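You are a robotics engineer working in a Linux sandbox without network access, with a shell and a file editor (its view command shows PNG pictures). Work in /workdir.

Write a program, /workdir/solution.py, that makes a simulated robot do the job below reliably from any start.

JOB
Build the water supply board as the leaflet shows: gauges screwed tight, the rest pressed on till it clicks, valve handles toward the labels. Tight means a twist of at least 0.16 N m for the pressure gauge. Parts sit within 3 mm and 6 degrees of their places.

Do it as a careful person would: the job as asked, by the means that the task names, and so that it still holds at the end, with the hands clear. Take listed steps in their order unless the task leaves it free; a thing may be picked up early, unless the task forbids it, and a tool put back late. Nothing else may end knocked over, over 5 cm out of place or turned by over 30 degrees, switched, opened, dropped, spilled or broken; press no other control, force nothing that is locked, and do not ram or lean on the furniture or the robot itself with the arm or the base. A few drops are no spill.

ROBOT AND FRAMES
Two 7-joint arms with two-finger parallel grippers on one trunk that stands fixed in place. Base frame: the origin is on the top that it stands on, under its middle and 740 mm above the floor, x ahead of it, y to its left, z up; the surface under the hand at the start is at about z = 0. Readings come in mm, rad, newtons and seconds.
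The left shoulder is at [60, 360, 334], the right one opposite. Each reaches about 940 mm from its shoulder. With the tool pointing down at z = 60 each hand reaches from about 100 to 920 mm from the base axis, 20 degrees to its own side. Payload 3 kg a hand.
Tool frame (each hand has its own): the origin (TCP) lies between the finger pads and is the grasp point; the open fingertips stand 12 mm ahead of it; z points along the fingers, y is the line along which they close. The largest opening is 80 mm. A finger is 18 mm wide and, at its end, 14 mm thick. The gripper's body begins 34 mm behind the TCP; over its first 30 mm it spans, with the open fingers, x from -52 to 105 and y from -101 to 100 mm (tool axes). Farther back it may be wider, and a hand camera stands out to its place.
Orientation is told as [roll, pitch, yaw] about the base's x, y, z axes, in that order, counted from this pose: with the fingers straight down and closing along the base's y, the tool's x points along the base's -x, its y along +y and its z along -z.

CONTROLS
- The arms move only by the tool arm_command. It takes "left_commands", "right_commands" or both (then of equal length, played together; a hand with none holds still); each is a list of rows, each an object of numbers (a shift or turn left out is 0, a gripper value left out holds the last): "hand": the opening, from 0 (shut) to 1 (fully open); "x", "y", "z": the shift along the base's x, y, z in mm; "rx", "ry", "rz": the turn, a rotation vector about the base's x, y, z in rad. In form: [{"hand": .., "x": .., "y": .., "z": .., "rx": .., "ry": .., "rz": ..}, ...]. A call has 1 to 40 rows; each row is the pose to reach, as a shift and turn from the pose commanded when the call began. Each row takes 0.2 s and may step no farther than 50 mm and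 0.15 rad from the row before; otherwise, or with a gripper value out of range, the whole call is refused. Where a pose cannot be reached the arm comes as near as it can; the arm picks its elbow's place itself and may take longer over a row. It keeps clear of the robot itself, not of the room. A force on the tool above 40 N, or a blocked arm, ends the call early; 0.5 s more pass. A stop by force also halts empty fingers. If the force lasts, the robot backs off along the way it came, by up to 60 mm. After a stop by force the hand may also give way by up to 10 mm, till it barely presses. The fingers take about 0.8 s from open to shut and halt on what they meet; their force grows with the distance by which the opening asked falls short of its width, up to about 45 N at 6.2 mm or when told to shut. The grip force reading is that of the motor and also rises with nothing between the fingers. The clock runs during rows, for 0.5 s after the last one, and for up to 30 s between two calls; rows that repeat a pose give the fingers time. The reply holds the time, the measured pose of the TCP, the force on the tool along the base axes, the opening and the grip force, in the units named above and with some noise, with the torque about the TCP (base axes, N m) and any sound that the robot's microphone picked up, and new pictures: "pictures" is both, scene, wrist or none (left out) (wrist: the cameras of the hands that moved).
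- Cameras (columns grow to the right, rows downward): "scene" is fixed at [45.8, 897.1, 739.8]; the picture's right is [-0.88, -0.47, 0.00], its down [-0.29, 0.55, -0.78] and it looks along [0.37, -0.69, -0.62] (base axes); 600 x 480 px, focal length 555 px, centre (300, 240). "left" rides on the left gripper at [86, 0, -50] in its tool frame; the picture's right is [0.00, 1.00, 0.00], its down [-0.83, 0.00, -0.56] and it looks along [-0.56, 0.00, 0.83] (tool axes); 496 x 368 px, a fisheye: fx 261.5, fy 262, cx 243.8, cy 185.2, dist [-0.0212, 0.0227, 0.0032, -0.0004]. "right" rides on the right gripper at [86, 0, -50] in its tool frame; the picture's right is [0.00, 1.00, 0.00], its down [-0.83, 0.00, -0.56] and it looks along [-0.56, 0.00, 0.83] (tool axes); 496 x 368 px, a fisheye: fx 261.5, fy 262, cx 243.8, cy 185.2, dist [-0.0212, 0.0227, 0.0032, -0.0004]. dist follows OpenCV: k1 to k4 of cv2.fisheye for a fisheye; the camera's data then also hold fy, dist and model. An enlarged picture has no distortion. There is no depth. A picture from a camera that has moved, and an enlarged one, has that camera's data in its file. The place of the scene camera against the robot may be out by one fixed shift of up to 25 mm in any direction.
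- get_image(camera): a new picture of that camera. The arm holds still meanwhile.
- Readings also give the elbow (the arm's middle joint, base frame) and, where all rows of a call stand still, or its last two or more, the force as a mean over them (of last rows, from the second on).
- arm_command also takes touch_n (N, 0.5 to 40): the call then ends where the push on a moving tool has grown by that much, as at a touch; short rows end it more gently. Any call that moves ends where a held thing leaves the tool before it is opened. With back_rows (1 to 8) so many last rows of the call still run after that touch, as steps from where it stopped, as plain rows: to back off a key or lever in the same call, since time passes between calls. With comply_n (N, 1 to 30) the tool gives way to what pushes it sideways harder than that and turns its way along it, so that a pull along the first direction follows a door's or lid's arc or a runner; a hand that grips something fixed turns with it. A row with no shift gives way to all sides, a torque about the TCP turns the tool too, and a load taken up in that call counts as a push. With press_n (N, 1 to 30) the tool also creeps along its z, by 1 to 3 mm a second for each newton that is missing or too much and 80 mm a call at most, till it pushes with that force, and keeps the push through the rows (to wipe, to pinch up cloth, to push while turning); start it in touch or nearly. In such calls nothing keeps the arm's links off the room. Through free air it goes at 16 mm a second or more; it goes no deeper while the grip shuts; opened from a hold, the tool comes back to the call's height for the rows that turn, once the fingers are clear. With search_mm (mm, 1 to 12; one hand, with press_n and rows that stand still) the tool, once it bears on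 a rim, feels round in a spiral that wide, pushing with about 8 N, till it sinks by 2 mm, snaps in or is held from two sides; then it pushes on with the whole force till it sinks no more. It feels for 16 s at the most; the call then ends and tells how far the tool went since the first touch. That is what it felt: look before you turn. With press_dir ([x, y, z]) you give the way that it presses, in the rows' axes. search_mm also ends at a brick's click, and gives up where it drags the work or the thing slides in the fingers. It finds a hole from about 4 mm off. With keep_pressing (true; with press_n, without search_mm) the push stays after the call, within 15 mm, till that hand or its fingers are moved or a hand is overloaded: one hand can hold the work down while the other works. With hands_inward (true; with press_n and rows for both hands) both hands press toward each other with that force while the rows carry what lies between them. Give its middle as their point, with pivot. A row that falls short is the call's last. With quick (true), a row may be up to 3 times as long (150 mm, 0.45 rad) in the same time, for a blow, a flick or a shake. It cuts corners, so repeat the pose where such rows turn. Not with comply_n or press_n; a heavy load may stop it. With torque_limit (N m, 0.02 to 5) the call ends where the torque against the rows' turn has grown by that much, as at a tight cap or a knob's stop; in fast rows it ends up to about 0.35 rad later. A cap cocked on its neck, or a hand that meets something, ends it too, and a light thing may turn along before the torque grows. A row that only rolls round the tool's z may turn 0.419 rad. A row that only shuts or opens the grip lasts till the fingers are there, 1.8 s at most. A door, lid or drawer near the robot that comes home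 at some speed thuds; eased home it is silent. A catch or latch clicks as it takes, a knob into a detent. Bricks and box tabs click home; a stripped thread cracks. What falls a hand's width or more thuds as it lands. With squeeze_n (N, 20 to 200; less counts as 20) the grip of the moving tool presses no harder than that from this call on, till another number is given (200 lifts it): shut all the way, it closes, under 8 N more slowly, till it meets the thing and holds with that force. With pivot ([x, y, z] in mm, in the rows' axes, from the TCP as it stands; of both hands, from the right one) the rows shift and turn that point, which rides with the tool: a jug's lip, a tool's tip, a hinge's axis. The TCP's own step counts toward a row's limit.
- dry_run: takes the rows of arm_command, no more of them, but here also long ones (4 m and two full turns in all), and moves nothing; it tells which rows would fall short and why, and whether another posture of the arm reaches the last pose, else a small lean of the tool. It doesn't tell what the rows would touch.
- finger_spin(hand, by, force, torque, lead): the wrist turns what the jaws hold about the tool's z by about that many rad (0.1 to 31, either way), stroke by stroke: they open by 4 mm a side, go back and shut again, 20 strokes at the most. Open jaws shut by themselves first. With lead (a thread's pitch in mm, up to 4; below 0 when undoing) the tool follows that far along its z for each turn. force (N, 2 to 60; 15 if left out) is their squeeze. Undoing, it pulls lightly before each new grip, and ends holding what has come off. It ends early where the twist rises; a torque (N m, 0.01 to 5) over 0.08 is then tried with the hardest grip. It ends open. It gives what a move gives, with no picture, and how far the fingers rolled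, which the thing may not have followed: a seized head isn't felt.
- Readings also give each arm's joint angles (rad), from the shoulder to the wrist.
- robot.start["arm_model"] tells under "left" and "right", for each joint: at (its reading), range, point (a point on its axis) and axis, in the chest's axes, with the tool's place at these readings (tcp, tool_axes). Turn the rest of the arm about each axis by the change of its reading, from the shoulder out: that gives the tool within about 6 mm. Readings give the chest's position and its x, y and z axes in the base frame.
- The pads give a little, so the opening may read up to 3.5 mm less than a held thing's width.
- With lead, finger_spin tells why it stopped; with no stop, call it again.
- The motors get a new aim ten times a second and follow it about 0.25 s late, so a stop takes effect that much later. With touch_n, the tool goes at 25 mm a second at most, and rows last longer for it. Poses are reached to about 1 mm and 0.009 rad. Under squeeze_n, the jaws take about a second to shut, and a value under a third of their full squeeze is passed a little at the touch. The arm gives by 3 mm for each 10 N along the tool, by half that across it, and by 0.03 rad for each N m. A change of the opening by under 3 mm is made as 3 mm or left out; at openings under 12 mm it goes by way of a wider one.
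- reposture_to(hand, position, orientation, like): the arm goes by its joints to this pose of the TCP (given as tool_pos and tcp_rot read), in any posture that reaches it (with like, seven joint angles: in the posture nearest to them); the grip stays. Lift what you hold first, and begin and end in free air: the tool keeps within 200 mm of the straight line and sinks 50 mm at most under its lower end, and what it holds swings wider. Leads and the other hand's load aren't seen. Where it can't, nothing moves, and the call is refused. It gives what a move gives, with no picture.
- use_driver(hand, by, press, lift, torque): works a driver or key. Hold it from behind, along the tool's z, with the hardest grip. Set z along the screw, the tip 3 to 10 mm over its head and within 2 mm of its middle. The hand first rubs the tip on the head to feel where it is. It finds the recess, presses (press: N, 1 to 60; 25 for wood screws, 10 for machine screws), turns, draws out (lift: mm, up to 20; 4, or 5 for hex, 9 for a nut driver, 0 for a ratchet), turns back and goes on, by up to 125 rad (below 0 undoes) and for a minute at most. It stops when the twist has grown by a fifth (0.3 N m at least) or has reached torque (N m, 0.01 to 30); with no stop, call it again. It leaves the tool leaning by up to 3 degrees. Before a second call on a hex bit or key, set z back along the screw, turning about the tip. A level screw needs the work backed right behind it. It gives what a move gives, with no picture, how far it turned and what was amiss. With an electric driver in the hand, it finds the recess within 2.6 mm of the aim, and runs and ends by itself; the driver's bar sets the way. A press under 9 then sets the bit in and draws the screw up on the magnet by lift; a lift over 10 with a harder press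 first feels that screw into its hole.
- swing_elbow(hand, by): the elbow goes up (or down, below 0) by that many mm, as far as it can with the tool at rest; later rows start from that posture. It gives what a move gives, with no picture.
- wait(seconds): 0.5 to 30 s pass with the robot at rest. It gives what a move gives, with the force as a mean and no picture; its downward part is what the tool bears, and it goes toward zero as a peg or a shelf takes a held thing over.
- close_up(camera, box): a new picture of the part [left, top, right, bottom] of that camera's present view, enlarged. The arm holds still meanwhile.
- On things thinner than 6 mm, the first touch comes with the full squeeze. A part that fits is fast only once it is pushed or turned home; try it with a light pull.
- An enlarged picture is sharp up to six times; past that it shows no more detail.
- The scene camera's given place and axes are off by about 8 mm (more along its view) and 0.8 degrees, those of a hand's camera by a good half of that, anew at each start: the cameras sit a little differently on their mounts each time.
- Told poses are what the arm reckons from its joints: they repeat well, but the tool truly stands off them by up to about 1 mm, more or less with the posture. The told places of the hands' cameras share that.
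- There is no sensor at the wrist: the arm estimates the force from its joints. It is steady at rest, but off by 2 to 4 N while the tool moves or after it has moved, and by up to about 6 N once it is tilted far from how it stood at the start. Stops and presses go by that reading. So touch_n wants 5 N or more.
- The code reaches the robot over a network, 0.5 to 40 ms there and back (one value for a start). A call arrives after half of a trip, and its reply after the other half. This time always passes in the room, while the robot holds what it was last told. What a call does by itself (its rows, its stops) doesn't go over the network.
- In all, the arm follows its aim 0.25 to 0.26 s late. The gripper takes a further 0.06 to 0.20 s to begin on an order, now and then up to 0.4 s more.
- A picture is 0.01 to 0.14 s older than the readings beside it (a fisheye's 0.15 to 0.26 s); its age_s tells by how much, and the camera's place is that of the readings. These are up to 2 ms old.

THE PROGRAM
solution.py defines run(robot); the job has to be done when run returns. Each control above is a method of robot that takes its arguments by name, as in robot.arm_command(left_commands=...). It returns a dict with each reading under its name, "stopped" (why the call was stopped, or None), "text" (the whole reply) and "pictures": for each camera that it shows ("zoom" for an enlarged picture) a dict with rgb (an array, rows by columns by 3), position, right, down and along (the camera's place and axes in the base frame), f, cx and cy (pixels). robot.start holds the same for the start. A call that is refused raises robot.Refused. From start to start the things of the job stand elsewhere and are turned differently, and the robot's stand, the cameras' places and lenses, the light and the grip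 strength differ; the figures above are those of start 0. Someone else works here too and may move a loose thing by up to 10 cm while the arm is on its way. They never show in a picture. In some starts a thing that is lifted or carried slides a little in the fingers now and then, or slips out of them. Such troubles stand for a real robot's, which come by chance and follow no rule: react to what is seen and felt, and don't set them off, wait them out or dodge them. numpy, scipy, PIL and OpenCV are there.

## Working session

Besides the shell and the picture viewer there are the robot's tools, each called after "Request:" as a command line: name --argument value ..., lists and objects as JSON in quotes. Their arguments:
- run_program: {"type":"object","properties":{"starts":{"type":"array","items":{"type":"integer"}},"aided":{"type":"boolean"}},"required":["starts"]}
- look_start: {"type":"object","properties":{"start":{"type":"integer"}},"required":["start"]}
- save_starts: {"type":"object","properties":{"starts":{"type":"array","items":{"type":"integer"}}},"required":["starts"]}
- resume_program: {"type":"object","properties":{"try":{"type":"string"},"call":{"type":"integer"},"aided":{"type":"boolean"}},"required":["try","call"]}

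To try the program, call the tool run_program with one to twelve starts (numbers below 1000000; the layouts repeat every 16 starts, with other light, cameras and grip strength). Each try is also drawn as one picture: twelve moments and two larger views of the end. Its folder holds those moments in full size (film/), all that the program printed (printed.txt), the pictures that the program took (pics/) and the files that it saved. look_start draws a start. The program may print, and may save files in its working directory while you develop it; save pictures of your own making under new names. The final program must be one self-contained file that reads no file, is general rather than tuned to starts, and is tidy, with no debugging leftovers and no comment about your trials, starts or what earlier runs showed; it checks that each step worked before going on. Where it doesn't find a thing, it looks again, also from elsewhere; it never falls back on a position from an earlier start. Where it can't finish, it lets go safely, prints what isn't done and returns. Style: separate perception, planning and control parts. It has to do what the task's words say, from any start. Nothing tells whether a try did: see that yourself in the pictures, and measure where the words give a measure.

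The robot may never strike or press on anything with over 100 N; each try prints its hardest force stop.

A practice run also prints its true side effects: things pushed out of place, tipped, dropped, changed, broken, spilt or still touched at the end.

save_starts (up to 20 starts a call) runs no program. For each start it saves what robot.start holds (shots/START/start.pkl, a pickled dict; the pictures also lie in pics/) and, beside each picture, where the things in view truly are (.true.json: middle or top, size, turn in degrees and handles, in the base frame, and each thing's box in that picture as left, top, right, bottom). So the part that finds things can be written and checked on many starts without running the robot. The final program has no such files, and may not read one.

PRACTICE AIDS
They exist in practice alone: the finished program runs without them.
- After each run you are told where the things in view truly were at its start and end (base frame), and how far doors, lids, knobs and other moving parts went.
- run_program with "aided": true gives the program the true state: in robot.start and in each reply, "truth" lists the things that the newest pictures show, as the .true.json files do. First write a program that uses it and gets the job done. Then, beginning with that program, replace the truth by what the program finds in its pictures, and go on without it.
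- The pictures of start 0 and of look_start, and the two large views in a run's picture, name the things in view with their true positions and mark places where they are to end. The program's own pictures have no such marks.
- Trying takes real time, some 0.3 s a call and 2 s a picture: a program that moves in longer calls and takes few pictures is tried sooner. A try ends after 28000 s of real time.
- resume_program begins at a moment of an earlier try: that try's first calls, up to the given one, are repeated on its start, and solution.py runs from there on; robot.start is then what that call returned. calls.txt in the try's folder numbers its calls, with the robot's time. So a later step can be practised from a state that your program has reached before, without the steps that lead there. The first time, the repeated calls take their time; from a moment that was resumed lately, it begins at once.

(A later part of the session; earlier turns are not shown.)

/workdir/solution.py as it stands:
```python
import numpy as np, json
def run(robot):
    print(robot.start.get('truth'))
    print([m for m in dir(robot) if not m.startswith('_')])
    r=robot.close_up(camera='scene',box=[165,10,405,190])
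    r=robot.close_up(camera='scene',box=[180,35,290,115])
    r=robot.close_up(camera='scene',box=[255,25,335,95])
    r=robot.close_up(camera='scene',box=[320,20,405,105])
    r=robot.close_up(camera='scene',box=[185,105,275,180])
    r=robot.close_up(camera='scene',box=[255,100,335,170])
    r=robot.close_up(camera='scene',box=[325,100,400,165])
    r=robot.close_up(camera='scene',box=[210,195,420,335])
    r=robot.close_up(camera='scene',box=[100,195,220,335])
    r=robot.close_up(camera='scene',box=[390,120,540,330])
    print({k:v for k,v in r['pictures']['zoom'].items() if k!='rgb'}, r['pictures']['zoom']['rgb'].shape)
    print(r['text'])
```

View /workdir/my/leaf.png

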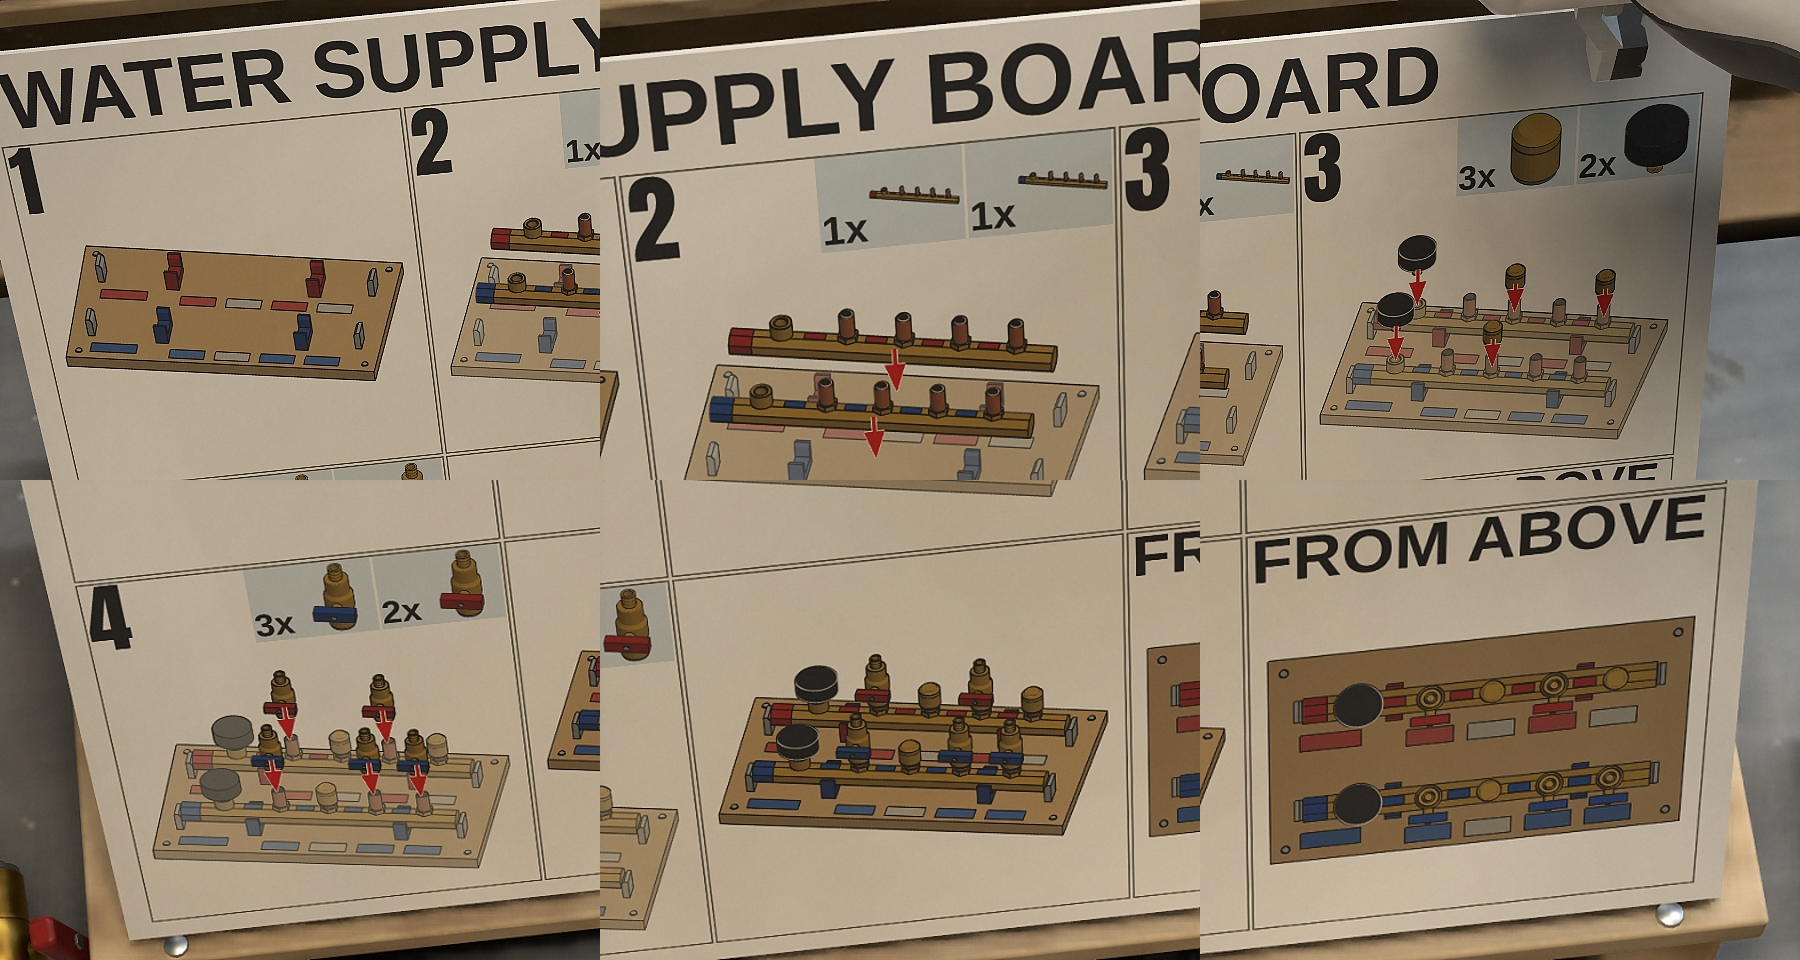

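View /workdir/my/brd.png

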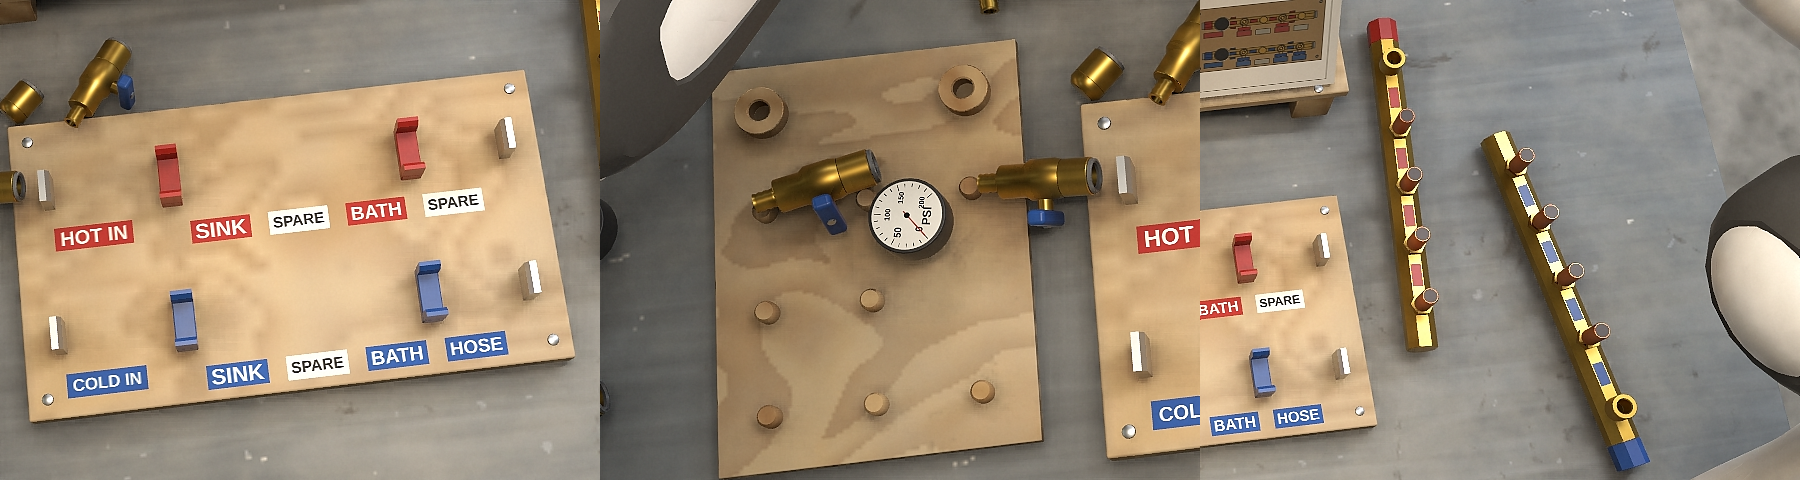

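```bash
cd /workdir; mkdir -p dev; cat > dev/x_base.py <<'E'
import numpy as np, json, pickle, time, os
from scipy.spatial.transform import Rotation as Rot
R0=np.diag([-1.,1,-1])
def R_of(rpy): return Rot.from_euler('xyz',rpy).as_matrix()@R0
def rpy_of(R): return Rot.from_matrix(R@R0).as_euler('xyz')
def Rd(roll=0,pitch=0,yaw=0): return R_of(np.radians([roll,pitch,yaw]))
class X:
    def __init__(s,robot):
        s.r=robot; s.last=dict(robot.start); s.log=[]
    def upd(s,r):
        s.last.update({k:v for k,v in r.items() if k!='pictures'}); return r
    def pose(s,h): return np.array(s.last[h+'_tool_pos'],float),R_of(s.last[h+'_tcp_rot'])
    def rows(s,h,p,R=None,step=45,astep=0.13,grip=None):
        p0,Ra=s.pose(h); R=Ra if R is None else R
        d=np.array(p,float)-p0; w=Rot.from_matrix(R@Ra.T).as_rotvec()
        n=max(1,int(np.ceil(max(np.linalg.norm(d)/step,np.linalg.norm(w)/astep))))
        rows=[dict(zip(['x','y','z','rx','ry','rz'],map(float,np.r_[d,w]*(i+1)/n))) for i in range(n)]
        if grip is not None:
            for r in rows: r['hand']=grip/80
        return rows
    def move(s,h,p,R=None,step=45,astep=0.13,grip=None,**k):
        rows=s.rows(h,p,R,step,astep,grip)
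        while len(rows)>40:
            s.upd(s.r.arm_command(**{h+'_commands':rows[:40]},**k)); rows=s.rows(h,p,R,step,astep,grip)
        r=s.upd(s.r.arm_command(**{h+'_commands':rows},**k))
        e=np.array(r[h+'_tool_pos'])-p
        if r['stopped'] or np.linalg.norm(e)>2: print('move',h,np.round(p),'err',np.round(e,1),r['stopped'])
        return r
    def grip(s,h,w,**k):
        return s.upd(s.r.arm_command(**{h+'_commands':[{'hand':w/80}]},**k))
    def pic(s,cam,tag=''):
        r=s.r.get_image(camera=cam); p=r['pictures'][cam]; s.keep(p,cam,tag,r); return p
    def zoom(s,cam,box,tag=''):
        r=s.r.close_up(camera=cam,box=[int(round(b)) for b in box]); p=r['pictures']['zoom']; s.keep(p,cam,tag,r,box); return p
    def keep(s,p,cam,tag,r,box=None):
        s.log.append(dict(pic=p,cam=cam,tag=tag,box=box,state={k:v for k,v in s.last.items() if k not in('pictures','text','arm_model')},truth=r.get('truth')))
    def save(s): pickle.dump(s.log,open('log.pkl','wb'))
    def look(s,h,target,dist,pitch=0,yaw=0,roll=0):
        R=Rd(roll,pitch,yaw); cam=np.array(target)-dist*(R@np.array([-.562,0,.827]))
        return s.move(h,cam-R@np.array([86,0,-50.]),R)
    def zoomc(s,h,k,tag='',c=(244,185)):
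        return s.zoom(h,[c[0]-248/k,c[1]-184/k,c[0]+248/k,c[1]+184/k],tag)
E
cat > dev/x1.py <<'E'
def run(robot):
    x=X(robot); t0=time.time()
    print(os.getcwd(), os.listdir('.'))
    L='left'
    x.move(L,[420,300,330])
    # board
    x.look(L,[350,0,15],330,pitch=30); x.pic(L,'board'); p=x.zoomc(L,1.3,'board'); print({k:v for k,v in p.items() if k!='rgb'},p['rgb'].shape)
    x.zoom(L,[20,20,120,94],'corner'); p=x.log[-1]['pic']; print({k:v for k,v in p.items() if k!='rgb'},p['rgb'].shape)
    x.look(L,[350,50,15],280,pitch=0); x.pic(L,'board'); x.zoomc(L,1.3,'board')
    # valve
    x.look(L,[350,250,15],330,pitch=0)
    x.look(L,[146,242,15],300,pitch=0,yaw=-120)
    x.pic(L,'valve'); x.zoomc(L,5,'valve')
    print(x.last['text'])
    x.look(L,[350,250,15],330,pitch=0)
    x.look(L,[402,368,25],220,pitch=30); x.pic(L,'peg'); x.zoomc(L,4,'valve')
    x.look(L,[402,368,25],220,pitch=-15); x.pic(L,'peg'); x.zoomc(L,4,'valve')
    x.look(L,[396,520,22],220,pitch=-25); x.pic(L,'gauge'); x.zoomc(L,5,'gauge')
    x.look(L,[289,525,12],200,pitch=0,yaw=30); x.pic(L,'stop'); x.zoomc(L,6,'stop')
    R='right'
    x.move(R,[450,-300,330])
    x.look(R,[318,-410,32],280,pitch=30,yaw=10); x.pic(R,'header'); x.zoomc(R,1.5,'header')
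    x.look(R,[318,-410,32],260,pitch=-25,yaw=100); x.pic(R,'header'); x.zoomc(R,1.3,'header');x.zoomc(R,4,'header');x.zoomc(R,4,'header',(130,185));x.zoomc(R,4,'header',(360,185))
    x.pic('scene')
    print(x.last['text'], time.time()-t0)
    x.save()
E
cat dev/x_base.py dev/x1.py > solution.py
```

```text
(no output)
```

Request:
run_program --starts '[7]' --aided true

```text
start 7: the program ran to its end; ended at 20 s after 36 calls; force stops 0; side effects: none; picture: runs/004_start7/film.png
truly, at the start (base frame, mm): cold water header middle [318.0, -410.0, 32.0], turned 10.0 degrees; hot water header middle [454.0, -276.0, 32.0], turned 176.0 degrees; pressure gauge middle [396.0, 520.0, 22.0], turned -10.0 degrees; pressure gauge middle [374.0, 306.0, 31.0], turned -8.0 degrees; cold ball valve middle [402.0, 368.0, 25.0], turned 0.0 degrees; cold ball valve middle [467.0, 121.0, 19.0], turned -8.0 degrees; cold ball valve middle [387.0, 229.0, 23.0], turned 130.0 degrees; hot ball valve middle [146.0, 242.0, 15.0], turned 145.0 degrees; hot ball valve middle [558.0, 251.0, 15.0], turned 107.0 degrees; brass end stop middle [466.0, 188.0, 12.0], turned -46.0 degrees; brass end stop middle [289.0, 525.0, 12.0], turned -78.0 degrees; brass end stop middle [104.0, 202.0, 12.0], turned -112.0 degrees; leaflet middle [639.0, -5.0, 193.0], turned -90.0 degrees; fitting pegboard middle [365.0, 340.0, 10.0], turned -90.0 degrees; leaflet middle [991.0, -225.0, 233.0], turned 90.0 degrees
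truly, at the end (base frame, mm): cold water header middle [318.0, -410.0, 32.0], turned 10.0 degrees; hot water header middle [454.0, -276.0, 32.0], turned 176.0 degrees; pressure gauge middle [396.0, 520.0, 22.0], turned -10.0 degrees; pressure gauge middle [374.0, 306.0, 31.0], turned -8.0 degrees; cold ball valve middle [402.0, 368.0, 25.0], turned 0.0 degrees; cold ball valve middle [467.0, 121.0, 19.0], turned -8.0 degrees; cold ball valve middle [387.0, 229.0, 23.0], turned 130.0 degrees; hot ball valve middle [146.0, 242.0, 15.0], turned 145.0 degrees; hot ball valve middle [558.0, 251.0, 15.0], turned 107.0 degrees; brass end stop middle [466.0, 188.0, 12.0], turned -46.0 degrees; brass end stop middle [289.0, 525.0, 12.0], turned -78.0 degrees; brass end stop middle [104.0, 202.0, 12.0], turned -112.0 degrees; fitting pegboard middle [365.0, 340.0, 10.0], turned -90.0 degrees
down': array([0.9974, 0.0014, 0.0715]), 'along': array([ 7.150e-02,  4.000e-04, -9.974e-01]), 'f': 240.1, 'cx': 247.4, 'cy': 248.1, 'age_s': 0.204} (496, 496, 3)
{'position': array([325.8,   0.9, 342.7]), 'right': array([-1.5e-03,  1.0e+00,  3.0e-04]), 'down': array([0.9974, 0.0014, 0.0715]), 'along': array([ 7.150e-02,  4.000e-04, -9.974e-01]), 'f': 565.1, 'cx': 800.7, 'cy': 655.0, 'age_s': 0.19} (496, 496, 3)
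move left [251. 250. 238.] err [ 3.  -9.6 -0.9] None
move left [187. 314. 213.] err [ 65.1 -72.4  23.9] None
time_s: 9.1
left_tool_pos: [252.4, 241.1, 237.0]
left_tcp_rot: [0.003, -0.002, -0.065]
left_force: [-0.6, 0.3, 0.5]
left_moment: [-0.31, -0.24, 0.13]
left_grip_width: 80.1
left_finger_force: 0.2
left_joint angles: [-0.412, -1.726, 1.049, 3.035, 1.065, 1.775, -0.382]
left_elbow: [-203.1, 166.9, 325.9]
left hand out of reach, approached as far as the arm can: row 1 (row 1: joint 2, 4 at its end (1 is at the shoulder); short by 5.0 mm and 0.07 rad)
right_tool_pos: [661.2, -213.6, 351.8]
right_tcp_rot: [-0.001, 0.0, 0.0]
right_force: [-0.3, 0.9, 0.4]
right_moment: [-0.04, -0.02, -0.02]
right_grip_width: 80.1
right_finger_force: 0.1
right_joint angles: [0.145, 0.202, 0.101, 1.756, -0.021, 1.183, 0.253]
right_elbow: [200.9, -331.0, 627.0]
left joints allow a turn about the tool's z of: [3.142, -2.443]
chest position: [-0.0, 0.2, 334.0]
chest axes: [[1.0, 0.0, 0.0], [0.0, 1.0, 0.0], [0.0, 0.0, 1.0]]
move left [251. 250. 238.] err [ 2.2 -5.5 -0.4] None
move left [435. 368. 158.] err [-129.3  -87.4   56.4] None
move left [331. 368. 143.] err [-14.9 -50.4  41.5] None
move left [306. 520. 126.] err [  10.7 -202.4   58.5] None
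move left [266. 512. 127.] err [  50.7 -194.2   56.8] None
time_s: 20.0
left_tool_pos: [316.9, 317.6, 184.1]
left_tcp_rot: [-0.004, -0.021, -0.017]
left_force: [-1.1, 0.4, 0.9]
left_moment: [-0.39, -0.32, 0.06]
left_grip_width: 80.1
left_finger_force: 0.0
left_joint angles: [-0.771, -1.435, 1.255, 3.03, 1.258, 1.456, -0.682]
left_elbow: [-107.1, 88.2, 403.0]
right_tool_pos: [340.3, -532.8, 156.4]
right_tcp_rot: [0.0, -0.441, 1.747]
right_force: [-1.5, 2.1, 1.3]
right_moment: [-0.14, 0.02, -0.1]
right_grip_width: 80.1
right_finger_force: 0.0
right_joint angles: [0.304, -0.253, -1.021, 2.724, 0.096, 0.888, -2.485]
right_elbow: [45.1, -437.8, 651.1]
right joints allow a turn about the tool's z of: [4.712, -1.92]
chest position: [-0.0, 0.2, 334.0]
chest axes: [[1.0, -0.0001, 0.0], [0.0001, 1.0, 0.0], [0.0, 0.0, 1.0]] 24.96554446220398
```

```bash
cd /workdir; ls runs/004_start7; head -c 1500 runs/004_start7/printed.txt | cut -c1-600; cat > dev/sheet.py <<'E'
import sys,pickle,numpy as np
from PIL import Image, ImageDraw
def sheet(ims,out,cols=4,labels=None):
    w=max(i.shape[1] for i in ims); h=max(i.shape[0] for i in ims)
    rows=(len(ims)+cols-1)//cols
    M=Image.new('RGB',(w*min(cols,len(ims)),h*rows))
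    d=ImageDraw.Draw(M)
    for j,i in enumerate(ims):
        M.paste(Image.fromarray(np.asarray(i).astype(np.uint8)),((j%cols)*w,(j//cols)*h))
        d.text(((j%cols)*w+3,(j//cols)*h+3),str(labels[j] if labels else j),fill=(255,255,0))
    M.save(out)
if __name__=='__main__':
    L=pickle.load(open(sys.argv[1]+'/log.pkl','rb'))
    idx=[int(a) for a in sys.argv[3:]] or range(len(L))
    sheet([L[i]['pic']['rgb'] for i in idx],'my/sheet.png',int(sys.argv[2]),[f"{i} {L[i]['tag']}" for i in idx])
E
python3 dev/sheet.py runs/004_start7 4 0 1 2 3 7 8 10 15 17 18 19 20
```

```text
calls.txt
film
film.png
log.pkl
pics
printed.txt
solution.py
/workdir/runs/004_start7 ['.link', 'solution.py', 'printed.txt', 'pics']
{'position': array([325.8,   0.9, 342.7]), 'right': array([-1.5e-03,  1.0e+00,  3.0e-04]), 'down': array([0.9974, 0.0014, 0.0715]), 'along': array([ 7.150e-02,  4.000e-04, -9.974e-01]), 'f': 240.1, 'cx': 247.4, 'cy': 248.1, 'age_s': 0.204} (496, 496, 3)
{'position': array([325.8,   0.9, 342.7]), 'right': array([-1.5e-03,  1.0e+00,  3.0e-04]), 'down': array([0.9974, 0.0014, 0.0715]), 'along': array([ 7.150e-02,  4.000e-04, -9.974e-01]), 'f': 565.1, 'cx': 800.7, 'cy': 655.0, 'age_s': 0.19} (496, 496, 3)
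move left [251. 250. 238.] err [ 3.  -9.6 -0.9] None
move left [187. 314. 213.] err [ 65.1 -72.4  23.9] None
time_s: 9.1
left_tool_pos: [252.4, 241.1, 237.0]
left_tcp_rot: [0.003, -0.002, -0.065]
left_force: [-0.6, 0.3, 0.5]
left_moment: [-0.31, -0.24, 0.13]
left_grip_width: 80.1
left_finger_force: 0.2
left_joint angles: [-0.412, -1.726, 1.049, 3.035, 1.065, 1.775, -0.382]
left_elbow: [-203.1, 166.9, 325.9]
left hand out of reach, approached as far as the arm can: row 1 (row 1: joint 2, 4 at its end (1 is at the shoulder); short by 5.0 mm and 0.07 rad)
right_tool_pos: [661.2, -213.6, 351.8]
right_tcp_rot: [-0.001, 0.0, 0.0]
right_force: [-0.3, 0.9, 0.4]
right_moment: [-0.04, -0.02, -0.02]
right_grip_width: 80.1
right_finger_force: 0.1
right_joint angles: [0.145, 0.202, 0.101, 1.756, -0.021, 1.183, 0.253]
right_elbow: [200.9, -331.0, 627.0]
left joints allow a turn about the tool's z of: [3.142, -2.443]
ches
```

View /workdir/my/sheet.png

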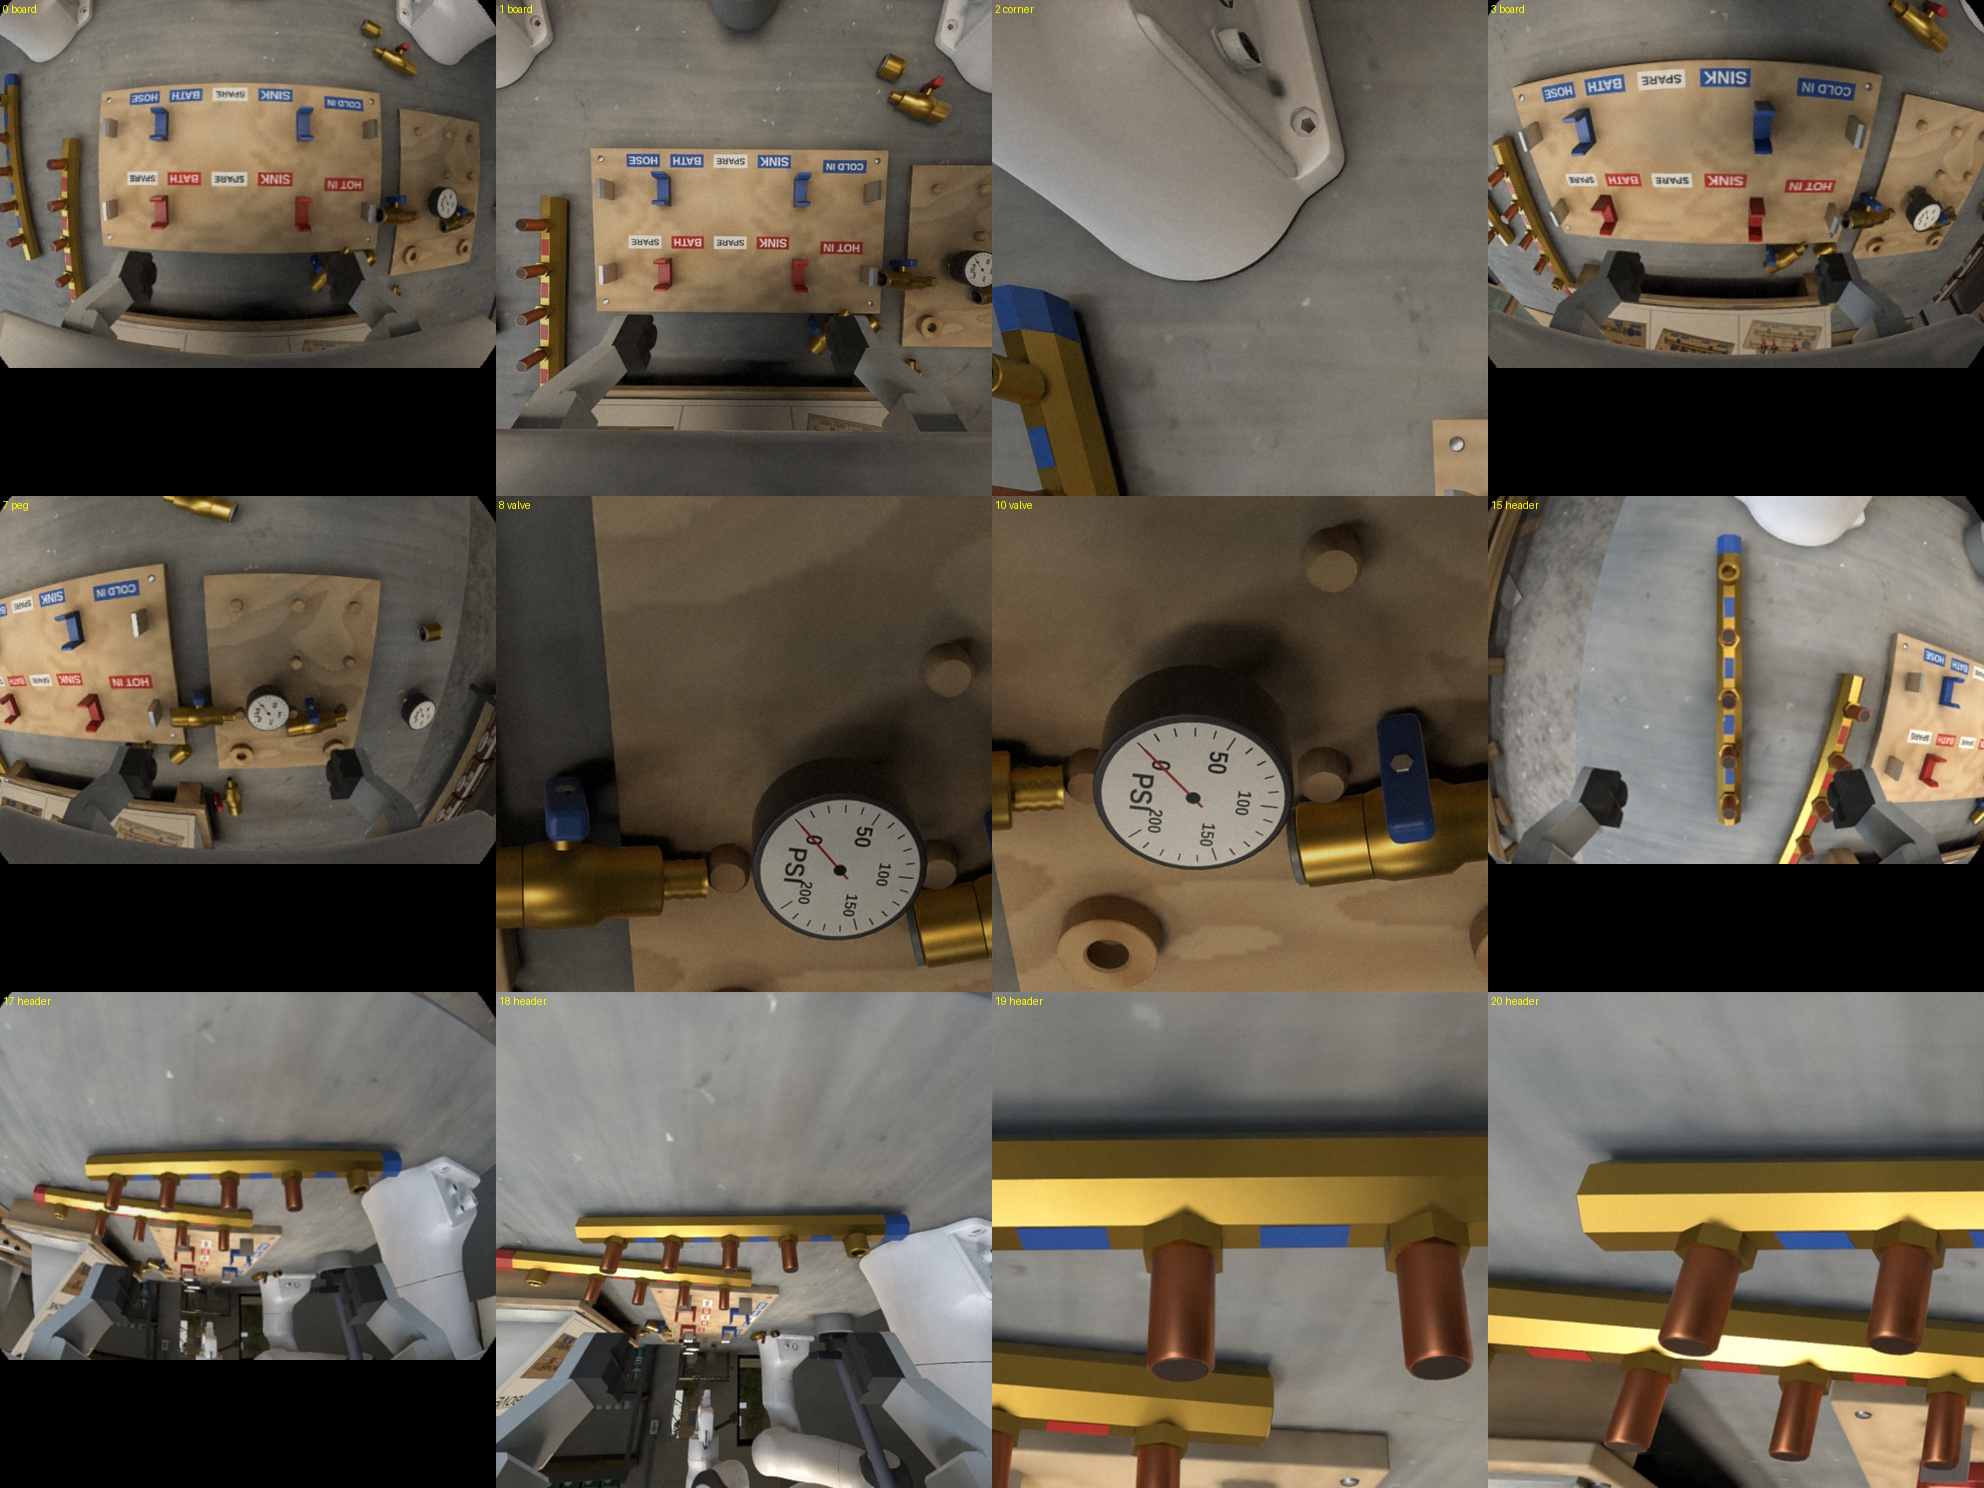

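View /workdir/runs/004_start7/film.png

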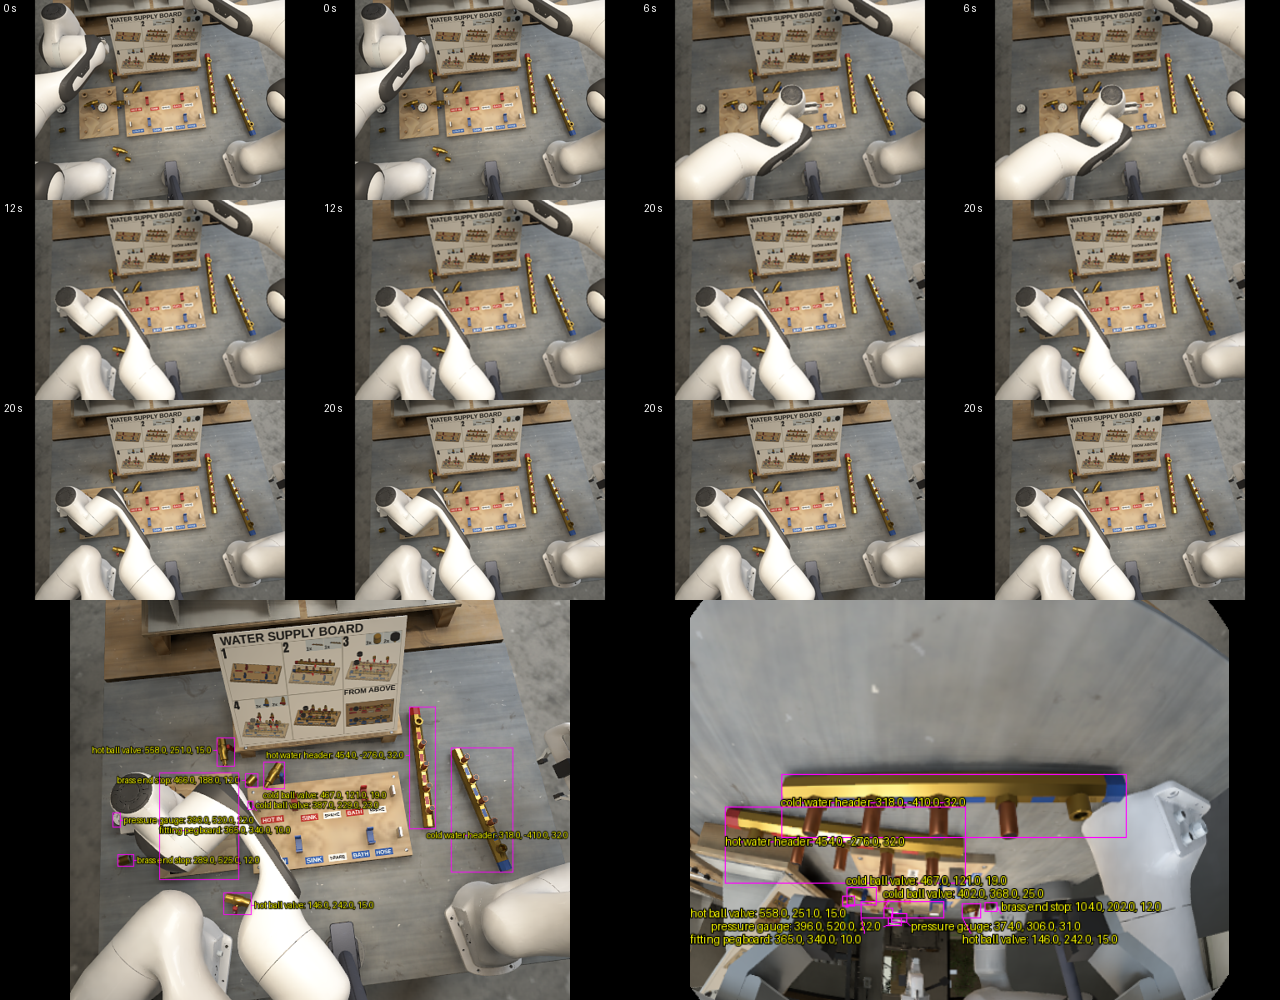

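```bash
cd /workdir; cat > dev/k1.py <<'E'
import numpy as np, pickle, sys
sys.path.insert(0,'dev')
from x_base import *
A=[0,0,0,82.5,-82.5,0,88]; D=[334,0,316,0,384,0,0]; AL=np.radians([0,-90,90,90,-90,90,90])
def frames(h,q):
    s=-1 if h=='left' else 1
    qp=[s*q[0],q[1],s*q[2],-q[3],s*q[4],np.pi-q[5],s*q[6]]
    T=np.eye(4); T[:3,3]=[60,-360*s,0]; out=[T]
    for a,d,al,t in zip(A,D,AL,qp):
        ca,sa,c,sn=np.cos(al),np.sin(al),np.cos(t),np.sin(t)
        T=T@np.array([[c,-sn,0,a],[sn*ca,c*ca,-sa,-sa*d],[sn*sa,c*sa,ca,ca*d],[0,0,0,1]]); out.append(T)
    return out
L=pickle.load(open('runs/004_start7/log.pkl','rb'))
for e in L[::3]:
    st=e['state']
    for h in('left','right'):
        F=frames(h,st[h+'_joint angles']); T=F[-1]
        p=np.array(st[h+'_tool_pos']); R=R_of(st[h+'_tcp_rot'])
        print(h,np.round(T[:3,:3].T@(p-T[:3,3]),1),np.round(Rot.from_matrix(T[:3,:3].T@R).as_rotvec(),3),np.round(F[4][:3,3]-st[h+'_elbow'],1))
for e in L:
    st=e['state'];h=e['cam']
    if h=='scene':continue
    p=np.array(st[h+'_tool_pos']); R=R_of(st[h+'_tcp_rot']); P=e['pic']
    print(h,np.round(R.T@(P['position']-p),1),np.round(R.T@P['along'],4),np.round(R.T@P['right'],4),e['box'],P['f'],P['cx'],P['cy'])
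E
python3 dev/k1.py
```

```text
left [ -0.3   0.3 207.8] [ 0.000e+00  1.000e-03 -3.141e+00] [-0.7  0.4  0.3]
right [ -0.4  -0.7 207.3] [-3.000e-03  1.000e-03  3.141e+00] [0.2 0.  0.1]
left [  0.3   0.  206.6] [2.00e-03 1.00e-03 3.14e+00] [ 0.4 -0.4  0.5]
right [ -0.3  -0.  207.3] [-2.00e-03  3.00e-03  3.14e+00] [0.2 0.  0.1]
left [-2.000e-01 -1.000e-01  2.073e+02] [ 1.000e-03  1.000e-03 -3.141e+00] [-0.2 -0.  -0.1]
right [ -0.4  -0.4 207.3] [-2.00e-03  3.00e-03  3.14e+00] [0.2 0.  0.1]
left [ -0.4  -0.3 207.1] [-2.000e-03  2.000e-03  3.141e+00] [-0.3 -0.1  0.2]
right [ -0.4  -0.5 207.3] [-2.00e-03  3.00e-03  3.14e+00] [0.2 0.  0.1]
left [-3.000e-01 -2.000e-01  2.073e+02] [-0.00e+00 -2.00e-03 -3.14e+00] [ 0.5  0.  -0.1]
right [ -0.4  -0.4 207.4] [-2.00e-03  3.00e-03  3.14e+00] [0.2 0.  0.1]
left [-2.000e-01 -2.000e-01  2.073e+02] [-0.00e+00 -2.00e-03 -3.14e+00] [-0.4  0.1  0.3]
right [3.000e-01 2.000e-01 2.064e+02] [-2.000e-03  2.000e-03 -3.141e+00] [ 0.2 -0.1 -0.1]
left [-2.000e-01 -2.000e-01  2.073e+02] [-0.00e+00 -2.00e-03 -3.14e+00] [-0.3 -0.2 -0.8]
right [  0.4  -0.3 207.5] [ 1.000e-03 -3.000e-03  3.141e+00] [ 0.3 -0.5 -0.4]
left [-2.000e-01 -2.000e-01  2.073e+02] [-0.00e+00 -2.00e-03 -3.14e+00] [-0.3 -0.2 -0.8]
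right [  0.4  -0.3 207.5] [ 1.000e-03 -3.000e-03  3.141e+00] [ 0.3 -0.5 -0.4]
left [ 85.2  -0.  -48.3] [-0.5618 -0.0014  0.8272] [-3.0e-04  1.0e+00  1.5e-03] None 261.5 243.8 185.2
left [ 85.2  -0.  -48.3] [-0.5618 -0.0014  0.8272] [-3.0e-04  1.0e+00  1.5e-03] [53.230769230769226, 43.46153846153845, 434.7692307692308, 326.53846153846155] 240.1 247.4 248.1
left [ 85.2  -0.  -48.3] [-0.5618 -0.0014  0.8272] [-3.0e-04  1.0e+00  1.5e-03] [20, 20, 120, 94] 565.1 800.7 655.0
left [ 84.8   0.5 -48.6] [-5.616e-01 -7.000e-04  8.274e-01] [1.e-04 1.e+00 1.e-03] None 261.5 243.8 185.2
left [ 84.8   0.5 -48.6] [-5.615e-01 -7.000e-04  8.274e-01] [1.e-04 1.e+00 1.e-03] [53.230769230769226, 43.46153846153845, 434.7692307692308, 326.53846153846155] 240.1 247.4 248.1
left [ 85.2   0.6 -48.4] [-5.616e-01  5.000e-04  8.273e-01] [1.300e-03 9.999e-01 3.000e-04] None 261.5 243.8 185.2
left [ 85.2   0.6 -48.4] [-5.616e-01  5.000e-04  8.273e-01] [1.300e-03 9.999e-01 3.000e-04] [194.4, 148.2, 293.6, 221.8] 1271.2 246.5 248.7
left [ 85.4   0.4 -48.3] [-0.5629 -0.0009  0.8267] [6.0e-04 1.0e+00 1.6e-03] None 261.5 243.8 185.2
left [ 85.3   0.3 -48.4] [-5.633e-01 -7.000e-04  8.263e-01] [8.0e-04 1.0e+00 1.5e-03] [182.0, 139.0, 306.0, 231.0] 1014.4 247.0 248.8
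left [ 84.9   0.2 -48.5] [-5.626e-01  3.000e-04  8.266e-01] [ 6.e-04  1.e+00 -0.e+00] None 261.5 243.8 185.2
left [ 84.9   0.2 -48.5] [-5.626e-01  4.000e-04  8.266e-01] [ 6.e-04  1.e+00 -0.e+00] [182.0, 139.0, 306.0, 231.0] 1014.4 247.0 248.8
left [ 84.9   0.1 -48.6] [-0.5618  0.0009  0.8273] [ 9.e-04  1.e+00 -6.e-04] None 261.5 243.8 185.2
left [ 84.9   0.1 -48.6] [-0.5618  0.0009  0.8273] [ 9.e-04  1.e+00 -6.e-04] [194.4, 148.2, 293.6, 221.8] 1271.2 246.5 248.7
left [ 84.9   0.3 -48.6] [-5.617e-01 -3.000e-04  8.274e-01] [-1.1e-03  1.0e+00 -5.0e-04] None 261.5 243.8 185.2
left [ 84.9   0.3 -48.6] [-5.617e-01 -3.000e-04  8.274e-01] [-1.1e-03  1.0e+00 -5.0e-04] [202.66666666666666, 154.33333333333334, 285.3333333333333, 215.66666666666666] 1558.8 246.6 248.9
right [ 86.   -0.3 -50.3] [-0.5627 -0.0014  0.8267] [2.0e-04 1.0e+00 1.9e-03] None 261.5 243.8 185.2
right [ 86.   -0.2 -50.4] [-0.5627 -0.0014  0.8267] [2.0e-04 1.0e+00 1.9e-03] [78.66666666666666, 62.33333333333333, 409.33333333333337, 307.6666666666667] 306.6 247.4 248.2
right [ 86.5  -0.3 -50.1] [-5.620e-01 -6.000e-04  8.271e-01] [-2.e-04  1.e+00  4.e-04] None 261.5 243.8 185.2
right [ 86.5  -0.3 -50.1] [-5.619e-01 -8.000e-04  8.271e-01] [-7.e-04  1.e+00  5.e-04] [53.230769230769226, 43.46153846153845, 434.7692307692308, 326.53846153846155] 240.1 247.4 248.1
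right [ 86.5  -0.3 -50.1] [-5.619e-01 -8.000e-04  8.271e-01] [-7.e-04  1.e+00  5.e-04] [182.0, 139.0, 306.0, 231.0] 1014.4 247.0 248.8
right [ 86.5  -0.3 -50.1] [-0.5619 -0.0009  0.8272] [-9.e-04  1.e+00  4.e-04] [68.0, 139.0, 192.0, 231.0] 812.3 659.1 248.6
right [ 86.5  -0.3 -50.1] [-0.5619 -0.001   0.8272] [-1.e-03  1.e+00  4.e-04] [298.0, 139.0, 422.0, 231.0] 804.5 -169.6 248.6
```

```bash
cd /workdir; mkdir -p src; cat > dev/x_kin.py <<'E'
DH_A=(0,0,0,82.5,-82.5,0,88); DH_D=(334,0,316,0,384,0,0); DH_AL=np.radians([0,-90,90,90,-90,90,90])
QLO=np.array([-2.86234,-1.72788,-2.86234,0.10472,-2.86234,-0.57596,-3.64774]); QHI=np.array([2.86234,1.72788,2.86234,3.03687,2.86234,3.12414,2.07694])
SIDE={'left':-1,'right':1}
FL=np.diag([-1.,-1,1,1]); FL[2,3]=207.3
def link(i,t):
    t=np.asarray(t,float); ca,sa,c,s=np.cos(DH_AL[i]),np.sin(DH_AL[i]),np.cos(t),np.sin(t)
    T=np.zeros(t.shape+(4,4)); T[...,0,0]=c;T[...,0,1]=-s;T[...,0,3]=DH_A[i]
    T[...,1,0]=s*ca;T[...,1,1]=c*ca;T[...,1,2]=-sa;T[...,1,3]=-sa*DH_D[i]
    T[...,2,0]=s*sa;T[...,2,1]=c*sa;T[...,2,2]=ca;T[...,2,3]=ca*DH_D[i];T[...,3,3]=1
    return T
def sgn(h): s=SIDE[h]; return np.array([s,1,s,-1,s,-1,s])
OFF=np.array([0,0,0,0,0,np.pi,0])
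def base(h): T=np.eye(4); T[:3,3]=[60,-360*SIDE[h],0]; return T
def frames(h,q):
    t=np.asarray(q)*sgn(h)+OFF; T=np.broadcast_to(base(h),t.shape[:-1]+(4,4)); out=[T]
    for i in range(7): T=T@link(i,t[...,i]); out.append(T)
    out.append(T@FL); return np.stack(out,-3)
def ik(h,T,n=72):
    t7=np.linspace(QLO[6],QHI[6],n+2)[1:-1]*SIDE[h]
    T6=np.linalg.inv(base(h))@T@np.linalg.inv(FL)@np.linalg.inv(link(6,t7))
    s=np.einsum('nji,nj->ni',T6[:,:3,:3],[0,0,334.]-T6[:,:3,3])
    l1,l2=np.hypot(316,82.5),np.hypot(384,82.5)
    with np.errstate(invalid='ignore'):
        t4=np.arccos((l1**2+l2**2-(s**2).sum(1))/(2*l1*l2))+np.arctan2(316,82.5)+np.arctan2(384,82.5)-2*np.pi
        s5=np.einsum('nij,j->ni',np.linalg.inv(link(3,np.nan_to_num(t4))@link(4,0.)),[0,0,-316.,1])
        b=np.arcsin(s5[:,2]/np.hypot(s[:,0],s[:,1]))
    out=[]
    for t6 in (b-np.arctan2(s[:,1],s[:,0]),np.pi-b-np.arctan2(s[:,1],s[:,0])):
        v=np.einsum('nij,nj->ni',link(5,t6)[:,:3,:3],s)
        t5=np.arctan2(s5[:,1],s5[:,0])-np.arctan2(v[:,1],v[:,0])
        R=T6[:,:3,:3]@(link(3,t4)@link(4,t5)@link(5,t6))[:,:3,:3].transpose(0,2,1)
        for k in (1,-1):
            out.append(np.stack([np.arctan2(k*R[:,1,2],k*R[:,0,2]),k*np.arccos(np.clip(R[:,2,2],-1,1)),np.arctan2(k*R[:,2,1],-k*R[:,2,0]),t4,t5,t6,t7],1))
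    q=(np.concatenate(out)-OFF)*sgn(h); q=(q-QLO)%(2*np.pi)+QLO
    return q[np.all(q<=QHI,1)]
def TT(p,R): T=np.eye(4);T[:3,:3]=R;T[:3,3]=p;return T
def best_q(h,p,R):
    q=ik(h,TT(p,R))
    if not len(q): return None
    m=np.minimum(q-QLO,QHI-q)
    c=(1/(m+0.05)).sum(1)*0.2+0.3*q[:,2]**2+0.1*q[:,4]**2
    return q[np.argmin(c)]
def repost(x,h,p,R,q=None):
    q=best_q(h,p,R) if q is None else q
    if q is None: print('no ik',p); return None
    t0=x.last['time_s']
    try: r=x.upd(x.r.reposture_to(hand=h,position=[float(a) for a in p],orientation=[float(a) for a in rpy_of(R)],like=[float(a) for a in q]))
    except x.r.Refused as e: print('refused',h,np.round(p),e); return None
    print('repost',h,np.round(p),'dt',round(r['time_s']-t0,1),'err',np.round(np.array(r[h+'_tool_pos'])-p,1),np.round(Rot.from_matrix(R_of(r[h+'_tcp_rot'])@R.T).magnitude(),3),'q',np.round(q,2),'dq',np.round(np.array(r[h+'_joint angles'])-q,2),r['stopped'])
    return r
def campose(target,dist,pitch=0,yaw=0,roll=0):
    R=Rd(roll,pitch,yaw); cam=np.array(target)-dist*(R@np.array([-.562,0,.827]))
    return cam-R@np.array([86,0,-50.]),R
E
sed -i "s/r=s.r.get_image(camera=cam);/r=s.upd(s.r.get_image(camera=cam));/; s/r=s.r.close_up(camera=cam,box=\[int(round(b)) for b in box\]);/r=s.upd(s.r.close_up(camera=cam,box=[int(round(b)) for b in box]));/" dev/x_base.py
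cat dev/x_base.py dev/x_kin.py > dev/xk.py; cat > my/t.py <<'E'
import sys; sys.path.insert(0,'dev')
from xk import *
rng=np.random.default_rng(0)
for h in SIDE:
    for i in range(3):
        q=rng.uniform(QLO,QHI); q[3]=max(q[3],.6); T=frames(h,q)[-1]; t=time.time(); Q=ik(h,T); dt=time.time()-t
        print(len(Q),np.abs(frames(h,Q)[:,-1]-T).max(),np.abs(Q-q).max(1).min(),dt)
np.set_printoptions(precision=2,suppress=True,linewidth=150)
for p in ([132,461,15],[146,242,15],[83,508,35],[208,370,15],[250,410,15]):
    for yaw in (0,90,180,270):
        Q=ik('left',TT(p,Rd(0,0,yaw))); print(p,yaw,len(Q), Q[np.argmax(np.minimum(Q-QLO,QHI-Q).min(1))] if len(Q) else '')
E
python3 my/t.py
```

```text
35 5.684341886080801e-13 1.0110777003113385 0.0011286735534667969
22 6.821210263296962e-13 0.20495995764478359 0.0006787776947021484
8 4.547473508864641e-13 0.01700564669175053 0.00067901611328125
63 5.684341886080801e-13 0.03129127884188865 0.0004978179931640625
44 8.242295734817162e-13 0.126115547899583 0.0007114410400390625
50 5.684341886080801e-13 0.4097622967748784 0.0004818439483642578
[132, 461, 15] 0 18 [-0.53  0.29 -0.15  2.98  2.81  0.13 -3.49]
[132, 461, 15] 90 17 [-1.41  0.29  0.17  2.98 -2.78  0.14 -3.18]
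[132, 461, 15] 180 17 [-1.41  0.29  0.17  2.98 -2.78  0.14 -1.61]
[132, 461, 15] 270 17 [-1.42  0.29  0.17  2.98 -2.78  0.14 -0.04]
[146, 242, 15] 0 29 [ 0.56  0.3   0.12  2.93 -2.74  0.09 -2.86]
[146, 242, 15] 90 29 [ 0.56  0.3   0.12  2.93 -2.74  0.09 -1.3 ]
[146, 242, 15] 180 21 [ 1.32  0.3  -0.12  2.93  2.74  0.09  1.61]
[146, 242, 15] 270 29 [ 0.56  0.3   0.12  2.93 -2.74  0.09  1.84]
[83, 508, 35] 0 20 [-1.67  0.2   0.01  2.94 -2.72  0.01  1.06]
[83, 508, 35] 90 17 [-1.2   0.21 -0.    2.93  2.77  0.   -2.39]
[83, 508, 35] 180 26 [-1.2   0.21 -0.    2.93  2.77  0.   -0.82]
[83, 508, 35] 270 26 [-1.67  0.2   0.01  2.94 -2.72  0.01 -0.51]
[208, 370, 15] 0 29 [ 0.3   0.3  -0.11  2.92  2.74  0.08 -2.55]
[208, 370, 15] 90 36 [ 0.3   0.3  -0.11  2.92  2.74  0.08 -0.98]
[208, 370, 15] 180 36 [ 0.3   0.3  -0.11  2.92  2.74  0.08  0.59]
[208, 370, 15] 270 26 [-0.45  0.3   0.12  2.92 -2.73  0.09  0.82]
[250, 410, 15] 0 50 [-0.04  0.33  0.01  2.8   2.6  -0.01 -2.63]
[250, 410, 15] 90 51 [-0.04  0.33  0.01  2.8   2.6  -0.01 -1.06]
[250, 410, 15] 180 55 [-0.04  0.33  0.01  2.8   2.6  -0.01  0.51]
[250, 410, 15] 270 48 [-0.49  0.33 -0.01  2.81 -2.58 -0.01  0.51]
```

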